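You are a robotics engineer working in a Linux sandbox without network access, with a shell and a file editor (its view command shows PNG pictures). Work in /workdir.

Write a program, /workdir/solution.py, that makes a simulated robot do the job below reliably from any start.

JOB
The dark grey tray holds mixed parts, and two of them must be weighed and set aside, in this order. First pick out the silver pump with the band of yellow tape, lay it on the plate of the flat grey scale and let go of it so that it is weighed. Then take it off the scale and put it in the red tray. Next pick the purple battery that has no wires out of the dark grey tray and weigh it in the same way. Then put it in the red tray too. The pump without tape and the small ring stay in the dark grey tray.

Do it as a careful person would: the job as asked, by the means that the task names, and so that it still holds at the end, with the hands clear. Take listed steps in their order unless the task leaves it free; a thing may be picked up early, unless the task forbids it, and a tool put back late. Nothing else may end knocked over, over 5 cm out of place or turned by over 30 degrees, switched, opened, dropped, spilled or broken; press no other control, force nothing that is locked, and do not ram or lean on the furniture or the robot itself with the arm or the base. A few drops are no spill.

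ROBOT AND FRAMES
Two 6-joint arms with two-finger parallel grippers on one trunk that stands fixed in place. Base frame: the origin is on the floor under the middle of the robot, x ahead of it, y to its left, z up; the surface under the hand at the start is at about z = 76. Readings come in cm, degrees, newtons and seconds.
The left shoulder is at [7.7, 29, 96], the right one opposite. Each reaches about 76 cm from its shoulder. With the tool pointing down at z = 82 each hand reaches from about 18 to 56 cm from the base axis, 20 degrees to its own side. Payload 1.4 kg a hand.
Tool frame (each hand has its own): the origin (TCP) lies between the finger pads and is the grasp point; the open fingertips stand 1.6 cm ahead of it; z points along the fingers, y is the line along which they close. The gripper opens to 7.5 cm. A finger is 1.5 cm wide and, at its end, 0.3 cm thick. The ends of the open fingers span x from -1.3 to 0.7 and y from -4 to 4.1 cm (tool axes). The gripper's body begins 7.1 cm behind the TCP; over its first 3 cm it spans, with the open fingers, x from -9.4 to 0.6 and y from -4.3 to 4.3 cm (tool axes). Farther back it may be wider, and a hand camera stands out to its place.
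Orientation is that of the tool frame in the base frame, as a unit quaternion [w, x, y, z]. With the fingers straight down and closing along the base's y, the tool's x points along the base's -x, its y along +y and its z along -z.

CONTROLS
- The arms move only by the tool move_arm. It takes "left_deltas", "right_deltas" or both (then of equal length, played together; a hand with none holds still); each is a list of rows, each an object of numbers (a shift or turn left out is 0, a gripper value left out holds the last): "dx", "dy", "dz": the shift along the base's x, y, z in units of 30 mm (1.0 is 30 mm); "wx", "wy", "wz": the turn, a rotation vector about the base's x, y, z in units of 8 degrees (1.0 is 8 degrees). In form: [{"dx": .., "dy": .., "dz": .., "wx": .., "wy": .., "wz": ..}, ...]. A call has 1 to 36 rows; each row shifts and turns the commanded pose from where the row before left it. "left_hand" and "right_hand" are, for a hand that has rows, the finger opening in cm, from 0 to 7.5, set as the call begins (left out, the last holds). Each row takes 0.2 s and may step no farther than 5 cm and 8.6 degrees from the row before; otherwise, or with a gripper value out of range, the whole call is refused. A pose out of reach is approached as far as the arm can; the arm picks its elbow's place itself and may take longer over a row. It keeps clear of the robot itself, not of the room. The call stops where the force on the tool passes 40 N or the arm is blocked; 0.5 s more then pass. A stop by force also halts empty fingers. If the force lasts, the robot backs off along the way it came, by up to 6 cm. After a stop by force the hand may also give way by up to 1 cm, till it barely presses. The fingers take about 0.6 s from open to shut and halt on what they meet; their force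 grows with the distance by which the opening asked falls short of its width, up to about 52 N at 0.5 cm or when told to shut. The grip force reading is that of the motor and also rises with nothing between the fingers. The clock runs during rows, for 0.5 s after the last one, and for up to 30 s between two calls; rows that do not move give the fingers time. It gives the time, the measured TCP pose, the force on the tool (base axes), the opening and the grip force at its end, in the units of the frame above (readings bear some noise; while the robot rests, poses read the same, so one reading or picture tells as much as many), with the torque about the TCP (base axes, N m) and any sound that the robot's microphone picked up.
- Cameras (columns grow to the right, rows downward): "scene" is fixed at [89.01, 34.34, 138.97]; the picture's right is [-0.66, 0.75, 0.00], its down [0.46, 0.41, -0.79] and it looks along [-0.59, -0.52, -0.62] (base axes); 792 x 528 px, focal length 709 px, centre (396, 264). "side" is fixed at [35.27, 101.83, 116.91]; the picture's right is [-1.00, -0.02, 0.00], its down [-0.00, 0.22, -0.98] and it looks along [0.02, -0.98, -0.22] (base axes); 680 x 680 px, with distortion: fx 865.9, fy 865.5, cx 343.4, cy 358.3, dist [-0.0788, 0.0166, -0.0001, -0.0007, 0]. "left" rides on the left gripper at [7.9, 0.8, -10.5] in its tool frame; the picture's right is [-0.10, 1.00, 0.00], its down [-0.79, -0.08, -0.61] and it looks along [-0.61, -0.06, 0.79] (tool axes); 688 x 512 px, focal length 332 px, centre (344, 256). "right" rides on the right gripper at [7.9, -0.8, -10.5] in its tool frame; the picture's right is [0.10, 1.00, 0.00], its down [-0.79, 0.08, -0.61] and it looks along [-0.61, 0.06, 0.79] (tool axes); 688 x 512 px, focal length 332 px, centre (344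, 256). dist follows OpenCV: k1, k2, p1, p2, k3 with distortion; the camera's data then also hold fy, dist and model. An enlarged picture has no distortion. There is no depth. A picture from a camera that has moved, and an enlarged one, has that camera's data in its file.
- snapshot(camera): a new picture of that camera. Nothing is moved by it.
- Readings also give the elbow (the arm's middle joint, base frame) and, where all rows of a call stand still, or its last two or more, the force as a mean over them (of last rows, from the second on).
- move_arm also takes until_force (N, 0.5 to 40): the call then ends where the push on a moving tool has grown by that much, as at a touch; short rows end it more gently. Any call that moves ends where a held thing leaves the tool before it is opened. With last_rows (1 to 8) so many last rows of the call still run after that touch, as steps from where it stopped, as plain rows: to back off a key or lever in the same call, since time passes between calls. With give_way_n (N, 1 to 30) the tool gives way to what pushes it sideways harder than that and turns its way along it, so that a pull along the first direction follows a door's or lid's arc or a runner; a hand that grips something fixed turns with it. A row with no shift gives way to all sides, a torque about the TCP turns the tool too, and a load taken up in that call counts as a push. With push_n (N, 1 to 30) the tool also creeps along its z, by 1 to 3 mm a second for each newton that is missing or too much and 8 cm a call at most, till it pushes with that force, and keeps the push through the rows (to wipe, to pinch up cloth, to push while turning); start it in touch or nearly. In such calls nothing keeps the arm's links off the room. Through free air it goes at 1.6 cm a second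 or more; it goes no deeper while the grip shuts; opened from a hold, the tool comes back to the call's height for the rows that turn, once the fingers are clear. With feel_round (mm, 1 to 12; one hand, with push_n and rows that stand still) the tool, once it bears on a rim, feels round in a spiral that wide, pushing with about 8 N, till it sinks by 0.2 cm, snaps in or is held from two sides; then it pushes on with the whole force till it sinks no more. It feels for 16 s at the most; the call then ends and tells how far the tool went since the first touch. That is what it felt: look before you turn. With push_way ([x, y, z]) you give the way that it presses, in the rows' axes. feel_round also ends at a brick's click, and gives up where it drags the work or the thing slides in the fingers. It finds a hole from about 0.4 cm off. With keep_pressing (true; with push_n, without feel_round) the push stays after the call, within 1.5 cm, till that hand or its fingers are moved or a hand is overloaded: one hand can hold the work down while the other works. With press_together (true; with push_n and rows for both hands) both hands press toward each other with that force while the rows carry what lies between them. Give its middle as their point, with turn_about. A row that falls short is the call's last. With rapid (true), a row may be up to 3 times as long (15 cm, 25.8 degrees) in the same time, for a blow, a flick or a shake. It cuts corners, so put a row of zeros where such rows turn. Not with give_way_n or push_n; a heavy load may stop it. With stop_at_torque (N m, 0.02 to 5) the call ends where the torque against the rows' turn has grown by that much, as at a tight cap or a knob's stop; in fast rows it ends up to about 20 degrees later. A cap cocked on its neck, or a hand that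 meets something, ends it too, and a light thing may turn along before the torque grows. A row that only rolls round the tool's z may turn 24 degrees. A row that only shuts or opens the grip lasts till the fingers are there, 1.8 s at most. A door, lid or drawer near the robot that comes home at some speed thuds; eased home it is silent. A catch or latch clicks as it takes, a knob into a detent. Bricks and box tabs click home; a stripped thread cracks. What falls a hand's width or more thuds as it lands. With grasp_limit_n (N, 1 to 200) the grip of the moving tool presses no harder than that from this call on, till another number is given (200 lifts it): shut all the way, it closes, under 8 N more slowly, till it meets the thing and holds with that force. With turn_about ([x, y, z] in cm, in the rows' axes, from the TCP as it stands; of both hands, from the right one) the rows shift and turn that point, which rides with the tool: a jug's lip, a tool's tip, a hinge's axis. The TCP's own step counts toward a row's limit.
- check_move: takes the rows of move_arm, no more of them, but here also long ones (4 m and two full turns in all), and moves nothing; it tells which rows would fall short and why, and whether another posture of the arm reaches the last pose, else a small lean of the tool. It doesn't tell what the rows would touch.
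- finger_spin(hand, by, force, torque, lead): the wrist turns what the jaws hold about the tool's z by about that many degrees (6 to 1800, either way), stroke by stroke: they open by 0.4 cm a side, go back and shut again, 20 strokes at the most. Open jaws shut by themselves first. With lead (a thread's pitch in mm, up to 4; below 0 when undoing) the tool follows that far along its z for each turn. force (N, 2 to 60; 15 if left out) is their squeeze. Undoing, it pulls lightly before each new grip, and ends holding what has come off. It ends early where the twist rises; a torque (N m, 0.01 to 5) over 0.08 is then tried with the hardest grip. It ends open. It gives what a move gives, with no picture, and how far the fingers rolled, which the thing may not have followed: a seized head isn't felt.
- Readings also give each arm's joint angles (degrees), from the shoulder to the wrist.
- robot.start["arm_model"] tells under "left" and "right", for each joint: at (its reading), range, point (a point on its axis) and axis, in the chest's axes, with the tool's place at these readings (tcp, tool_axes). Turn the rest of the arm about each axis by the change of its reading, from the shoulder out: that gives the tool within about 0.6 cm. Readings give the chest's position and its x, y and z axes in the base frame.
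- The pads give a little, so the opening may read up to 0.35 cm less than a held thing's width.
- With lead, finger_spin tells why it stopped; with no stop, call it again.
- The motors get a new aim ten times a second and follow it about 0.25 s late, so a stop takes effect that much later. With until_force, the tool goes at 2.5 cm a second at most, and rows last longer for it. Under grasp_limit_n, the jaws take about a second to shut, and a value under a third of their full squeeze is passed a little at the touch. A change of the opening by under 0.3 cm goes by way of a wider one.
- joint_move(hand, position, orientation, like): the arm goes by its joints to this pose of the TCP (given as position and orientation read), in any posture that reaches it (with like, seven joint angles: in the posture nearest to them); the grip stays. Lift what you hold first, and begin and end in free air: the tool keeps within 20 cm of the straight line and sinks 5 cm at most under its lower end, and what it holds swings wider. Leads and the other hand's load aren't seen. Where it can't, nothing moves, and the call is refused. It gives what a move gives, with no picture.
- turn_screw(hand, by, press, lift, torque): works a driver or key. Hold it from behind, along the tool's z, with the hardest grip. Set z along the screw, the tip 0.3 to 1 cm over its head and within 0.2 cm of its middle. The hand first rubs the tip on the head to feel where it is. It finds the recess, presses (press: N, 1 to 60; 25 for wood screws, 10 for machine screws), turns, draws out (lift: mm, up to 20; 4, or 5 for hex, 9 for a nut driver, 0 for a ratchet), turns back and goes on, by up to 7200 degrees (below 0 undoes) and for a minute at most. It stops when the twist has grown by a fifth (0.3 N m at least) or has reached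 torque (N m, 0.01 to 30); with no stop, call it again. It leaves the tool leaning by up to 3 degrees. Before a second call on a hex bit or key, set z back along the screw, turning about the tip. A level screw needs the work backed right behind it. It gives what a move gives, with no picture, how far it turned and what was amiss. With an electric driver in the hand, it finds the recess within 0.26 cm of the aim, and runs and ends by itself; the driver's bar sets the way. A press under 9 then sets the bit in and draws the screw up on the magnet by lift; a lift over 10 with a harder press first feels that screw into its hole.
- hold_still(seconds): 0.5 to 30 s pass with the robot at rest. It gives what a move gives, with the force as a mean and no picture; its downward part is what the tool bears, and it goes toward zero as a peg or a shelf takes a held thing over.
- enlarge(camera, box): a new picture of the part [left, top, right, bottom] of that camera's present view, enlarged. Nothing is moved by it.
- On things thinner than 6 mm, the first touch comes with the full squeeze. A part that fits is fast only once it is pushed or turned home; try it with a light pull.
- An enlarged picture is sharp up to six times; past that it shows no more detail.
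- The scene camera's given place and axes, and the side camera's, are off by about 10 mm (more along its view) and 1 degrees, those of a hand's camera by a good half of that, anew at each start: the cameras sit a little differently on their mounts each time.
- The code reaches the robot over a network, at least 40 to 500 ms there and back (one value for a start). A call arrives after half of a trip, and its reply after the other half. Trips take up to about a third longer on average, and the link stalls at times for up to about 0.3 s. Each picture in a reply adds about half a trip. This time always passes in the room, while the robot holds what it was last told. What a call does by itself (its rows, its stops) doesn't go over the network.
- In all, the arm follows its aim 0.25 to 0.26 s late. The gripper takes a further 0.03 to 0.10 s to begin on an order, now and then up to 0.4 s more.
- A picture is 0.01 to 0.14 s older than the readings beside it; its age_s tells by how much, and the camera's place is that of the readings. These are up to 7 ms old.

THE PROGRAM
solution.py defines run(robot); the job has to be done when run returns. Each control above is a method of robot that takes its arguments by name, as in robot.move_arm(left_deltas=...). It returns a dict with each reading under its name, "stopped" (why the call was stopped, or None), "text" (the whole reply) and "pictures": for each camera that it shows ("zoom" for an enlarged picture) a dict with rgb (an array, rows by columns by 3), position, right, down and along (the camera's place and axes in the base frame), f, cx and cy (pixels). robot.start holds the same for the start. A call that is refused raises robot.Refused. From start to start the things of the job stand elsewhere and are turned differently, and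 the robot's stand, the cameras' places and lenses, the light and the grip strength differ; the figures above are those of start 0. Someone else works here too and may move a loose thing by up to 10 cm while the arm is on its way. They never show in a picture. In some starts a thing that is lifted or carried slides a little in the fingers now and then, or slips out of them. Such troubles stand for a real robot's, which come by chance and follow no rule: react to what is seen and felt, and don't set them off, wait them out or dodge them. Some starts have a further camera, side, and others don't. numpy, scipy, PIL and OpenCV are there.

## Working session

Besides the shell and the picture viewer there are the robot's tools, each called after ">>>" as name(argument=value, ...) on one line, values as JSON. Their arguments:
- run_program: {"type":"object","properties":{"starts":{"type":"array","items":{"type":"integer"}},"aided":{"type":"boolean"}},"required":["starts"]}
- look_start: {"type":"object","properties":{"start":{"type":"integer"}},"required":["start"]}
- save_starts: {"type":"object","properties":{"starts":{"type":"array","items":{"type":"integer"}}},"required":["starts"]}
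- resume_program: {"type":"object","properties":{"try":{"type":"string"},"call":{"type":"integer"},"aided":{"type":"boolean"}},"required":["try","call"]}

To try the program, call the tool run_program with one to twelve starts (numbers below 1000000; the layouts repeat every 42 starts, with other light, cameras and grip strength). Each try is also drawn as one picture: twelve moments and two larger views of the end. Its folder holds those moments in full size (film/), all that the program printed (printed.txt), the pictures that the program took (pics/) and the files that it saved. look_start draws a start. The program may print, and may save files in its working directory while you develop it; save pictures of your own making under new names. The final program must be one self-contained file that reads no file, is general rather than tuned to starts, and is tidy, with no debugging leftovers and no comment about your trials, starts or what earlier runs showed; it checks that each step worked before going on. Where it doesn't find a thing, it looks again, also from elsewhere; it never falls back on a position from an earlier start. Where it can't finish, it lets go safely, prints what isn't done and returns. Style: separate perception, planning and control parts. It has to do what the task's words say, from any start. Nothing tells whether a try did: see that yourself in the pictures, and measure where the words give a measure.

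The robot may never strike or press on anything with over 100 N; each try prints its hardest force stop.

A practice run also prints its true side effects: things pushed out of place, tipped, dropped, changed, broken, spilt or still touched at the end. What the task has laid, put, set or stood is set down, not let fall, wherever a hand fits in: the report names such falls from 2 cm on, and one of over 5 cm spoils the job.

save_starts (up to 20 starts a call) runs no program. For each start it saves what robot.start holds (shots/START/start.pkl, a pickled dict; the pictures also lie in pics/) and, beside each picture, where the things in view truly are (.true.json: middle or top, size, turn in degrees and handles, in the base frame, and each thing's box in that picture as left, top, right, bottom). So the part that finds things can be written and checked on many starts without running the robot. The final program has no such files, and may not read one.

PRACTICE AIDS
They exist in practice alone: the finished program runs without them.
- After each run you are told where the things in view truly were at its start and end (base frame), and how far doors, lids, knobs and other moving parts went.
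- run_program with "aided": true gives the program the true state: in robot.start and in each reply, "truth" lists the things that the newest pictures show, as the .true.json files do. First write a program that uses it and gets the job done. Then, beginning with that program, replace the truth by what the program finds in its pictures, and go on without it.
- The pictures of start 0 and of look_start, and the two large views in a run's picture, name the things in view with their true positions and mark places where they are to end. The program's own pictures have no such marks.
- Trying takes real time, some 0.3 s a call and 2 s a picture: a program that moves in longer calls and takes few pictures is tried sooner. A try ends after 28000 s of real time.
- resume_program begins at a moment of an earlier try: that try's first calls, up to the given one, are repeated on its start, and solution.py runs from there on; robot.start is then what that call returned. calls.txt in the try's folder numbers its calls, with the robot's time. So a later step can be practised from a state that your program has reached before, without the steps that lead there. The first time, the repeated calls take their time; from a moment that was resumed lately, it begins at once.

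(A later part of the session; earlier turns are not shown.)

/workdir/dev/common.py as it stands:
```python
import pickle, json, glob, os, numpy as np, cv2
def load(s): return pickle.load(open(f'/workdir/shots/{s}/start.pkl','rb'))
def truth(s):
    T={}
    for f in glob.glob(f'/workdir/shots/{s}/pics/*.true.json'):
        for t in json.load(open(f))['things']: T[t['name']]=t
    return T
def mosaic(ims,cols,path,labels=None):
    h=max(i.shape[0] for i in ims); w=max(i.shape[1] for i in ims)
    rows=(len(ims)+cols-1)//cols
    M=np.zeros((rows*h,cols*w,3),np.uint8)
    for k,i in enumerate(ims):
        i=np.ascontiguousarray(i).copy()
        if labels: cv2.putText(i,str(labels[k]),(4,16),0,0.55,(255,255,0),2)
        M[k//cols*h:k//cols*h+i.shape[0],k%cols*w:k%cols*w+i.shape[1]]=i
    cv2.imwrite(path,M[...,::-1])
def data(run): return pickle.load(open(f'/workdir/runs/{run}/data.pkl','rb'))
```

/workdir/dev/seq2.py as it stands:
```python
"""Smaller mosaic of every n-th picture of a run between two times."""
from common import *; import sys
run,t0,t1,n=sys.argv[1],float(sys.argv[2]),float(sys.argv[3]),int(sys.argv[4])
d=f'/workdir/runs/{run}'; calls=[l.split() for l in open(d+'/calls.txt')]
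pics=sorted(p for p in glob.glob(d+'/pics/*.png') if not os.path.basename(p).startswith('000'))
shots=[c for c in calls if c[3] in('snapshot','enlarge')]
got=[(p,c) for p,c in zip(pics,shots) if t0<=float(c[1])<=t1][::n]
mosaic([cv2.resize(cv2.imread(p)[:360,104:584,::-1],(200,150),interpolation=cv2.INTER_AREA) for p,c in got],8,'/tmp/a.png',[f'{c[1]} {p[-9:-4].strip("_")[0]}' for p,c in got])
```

View /tmp/w1.png

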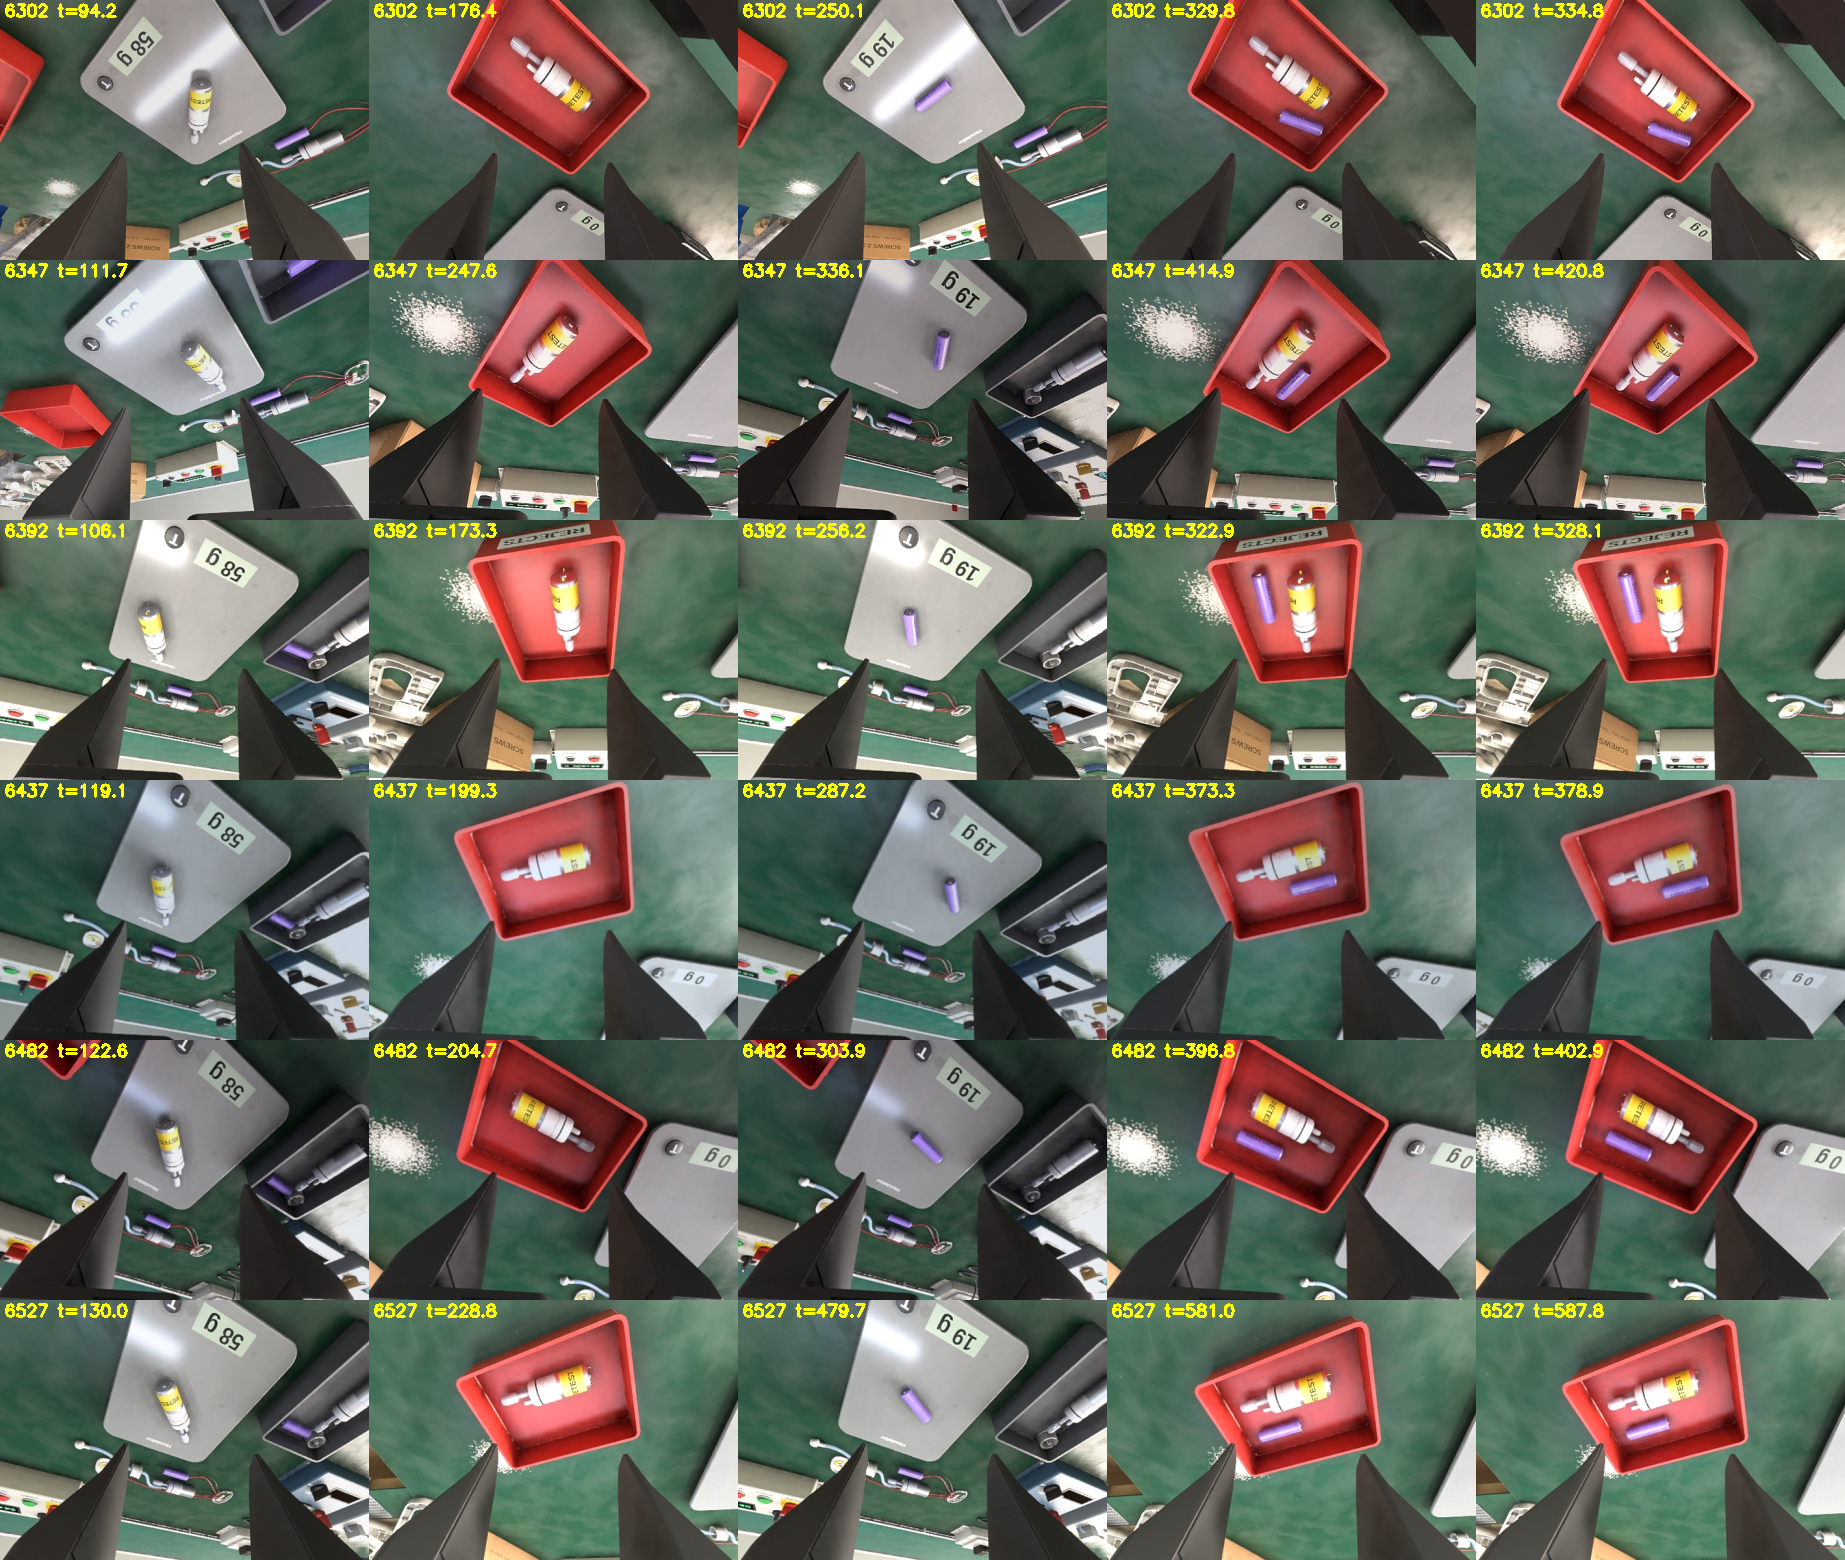

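View /tmp/w2.png

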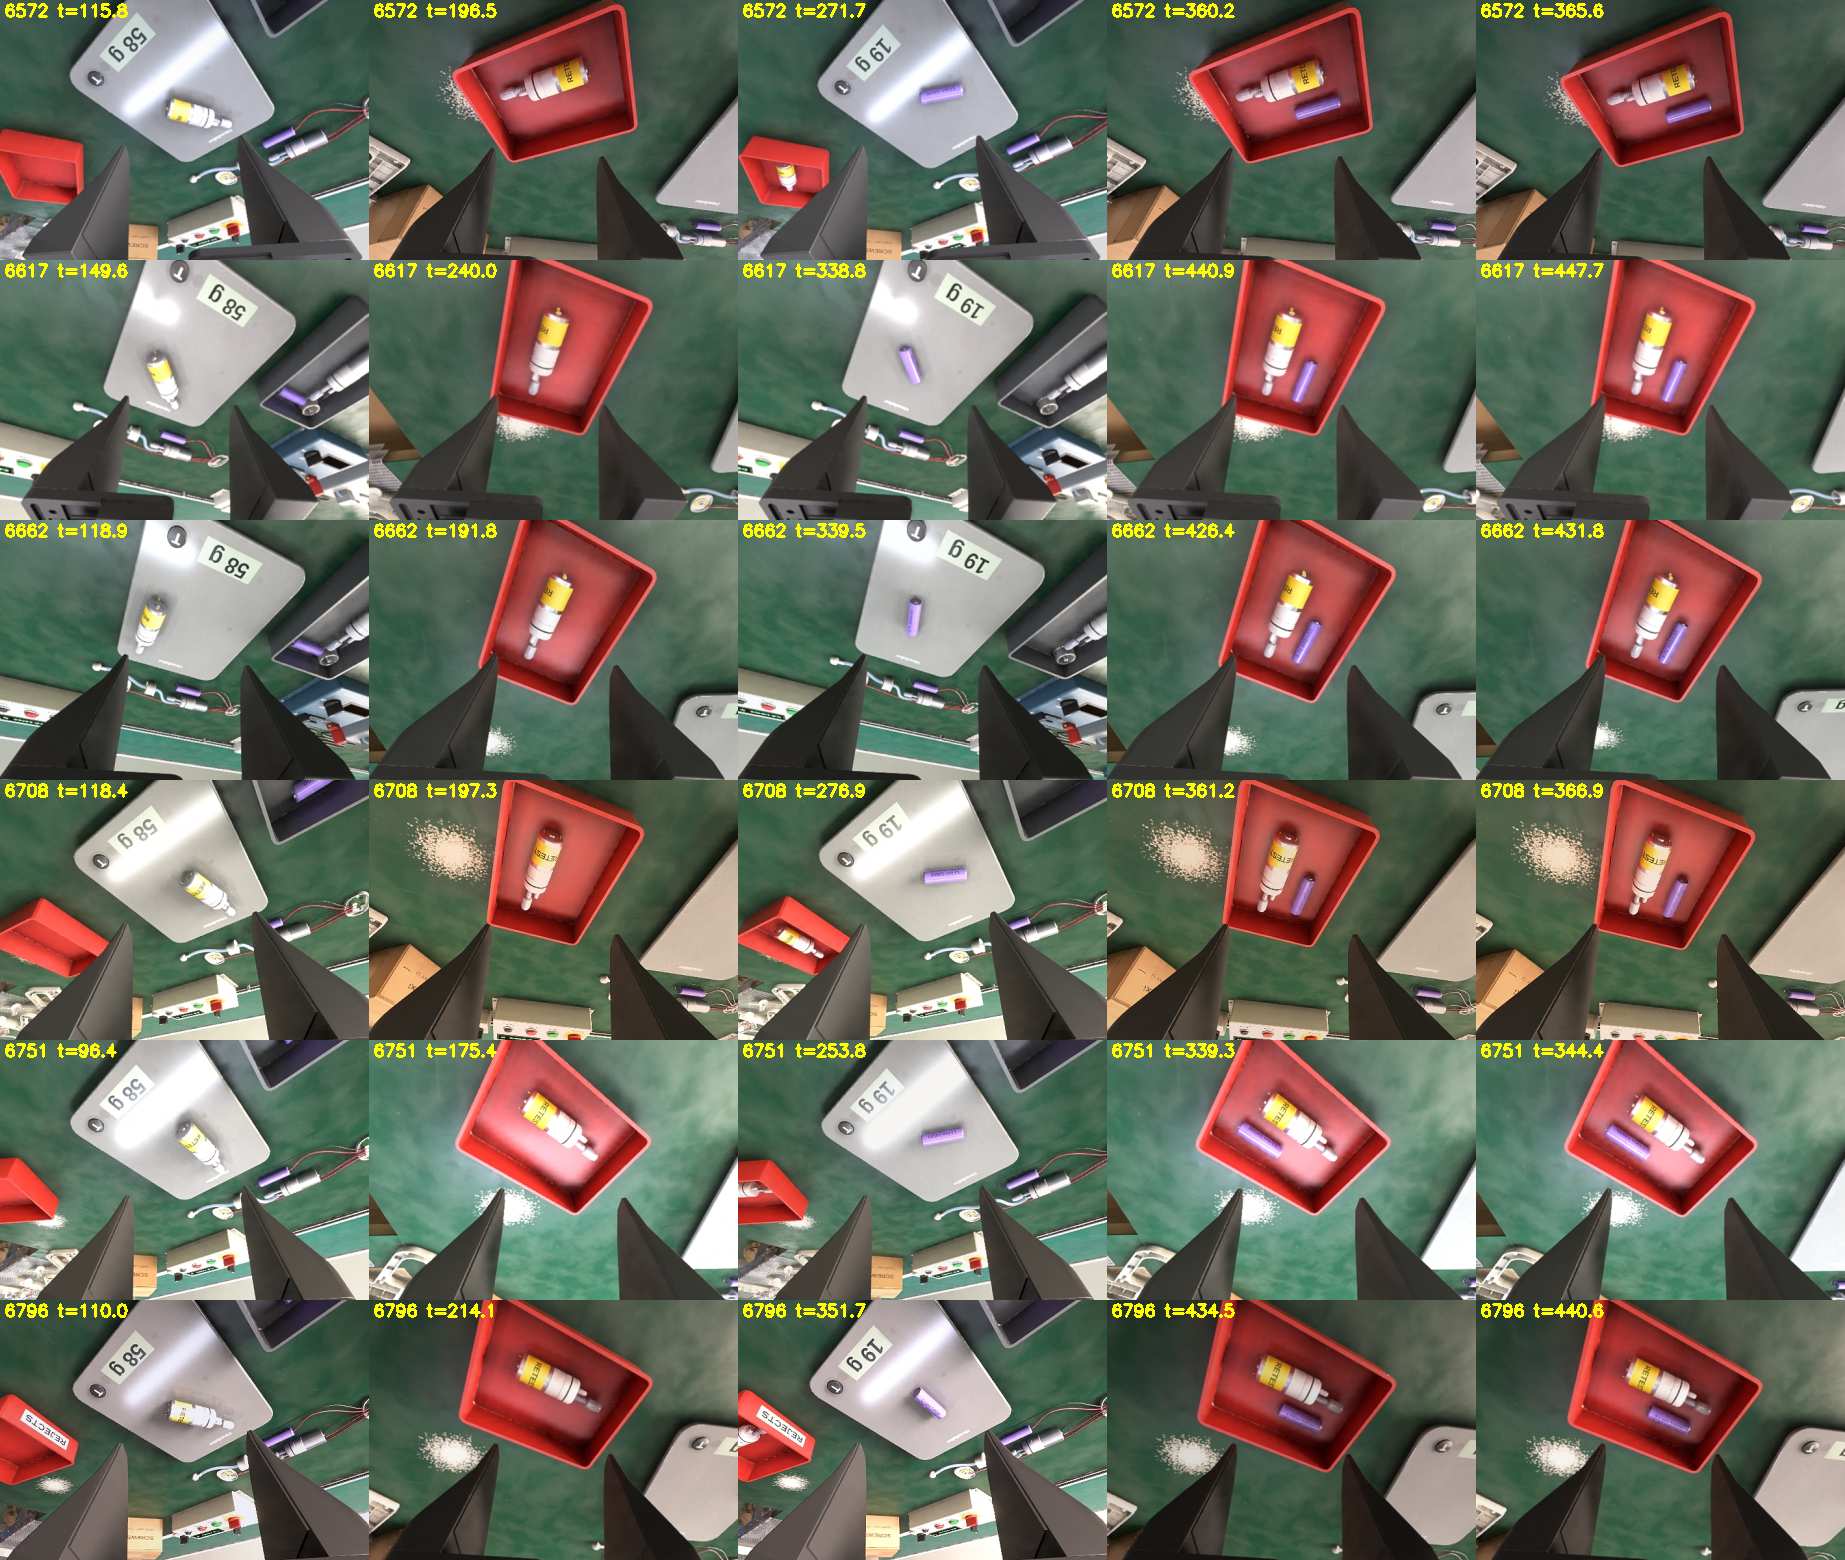

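```bash
cd /workdir/dev; python3 seq2.py 046_start6527 230 480 1; cp /tmp/a.png /tmp/s1.png; python3 seq2.py 046_start6347 112 250 1; cp /tmp/a.png /tmp/s2.png
```

```text
(no output)
```

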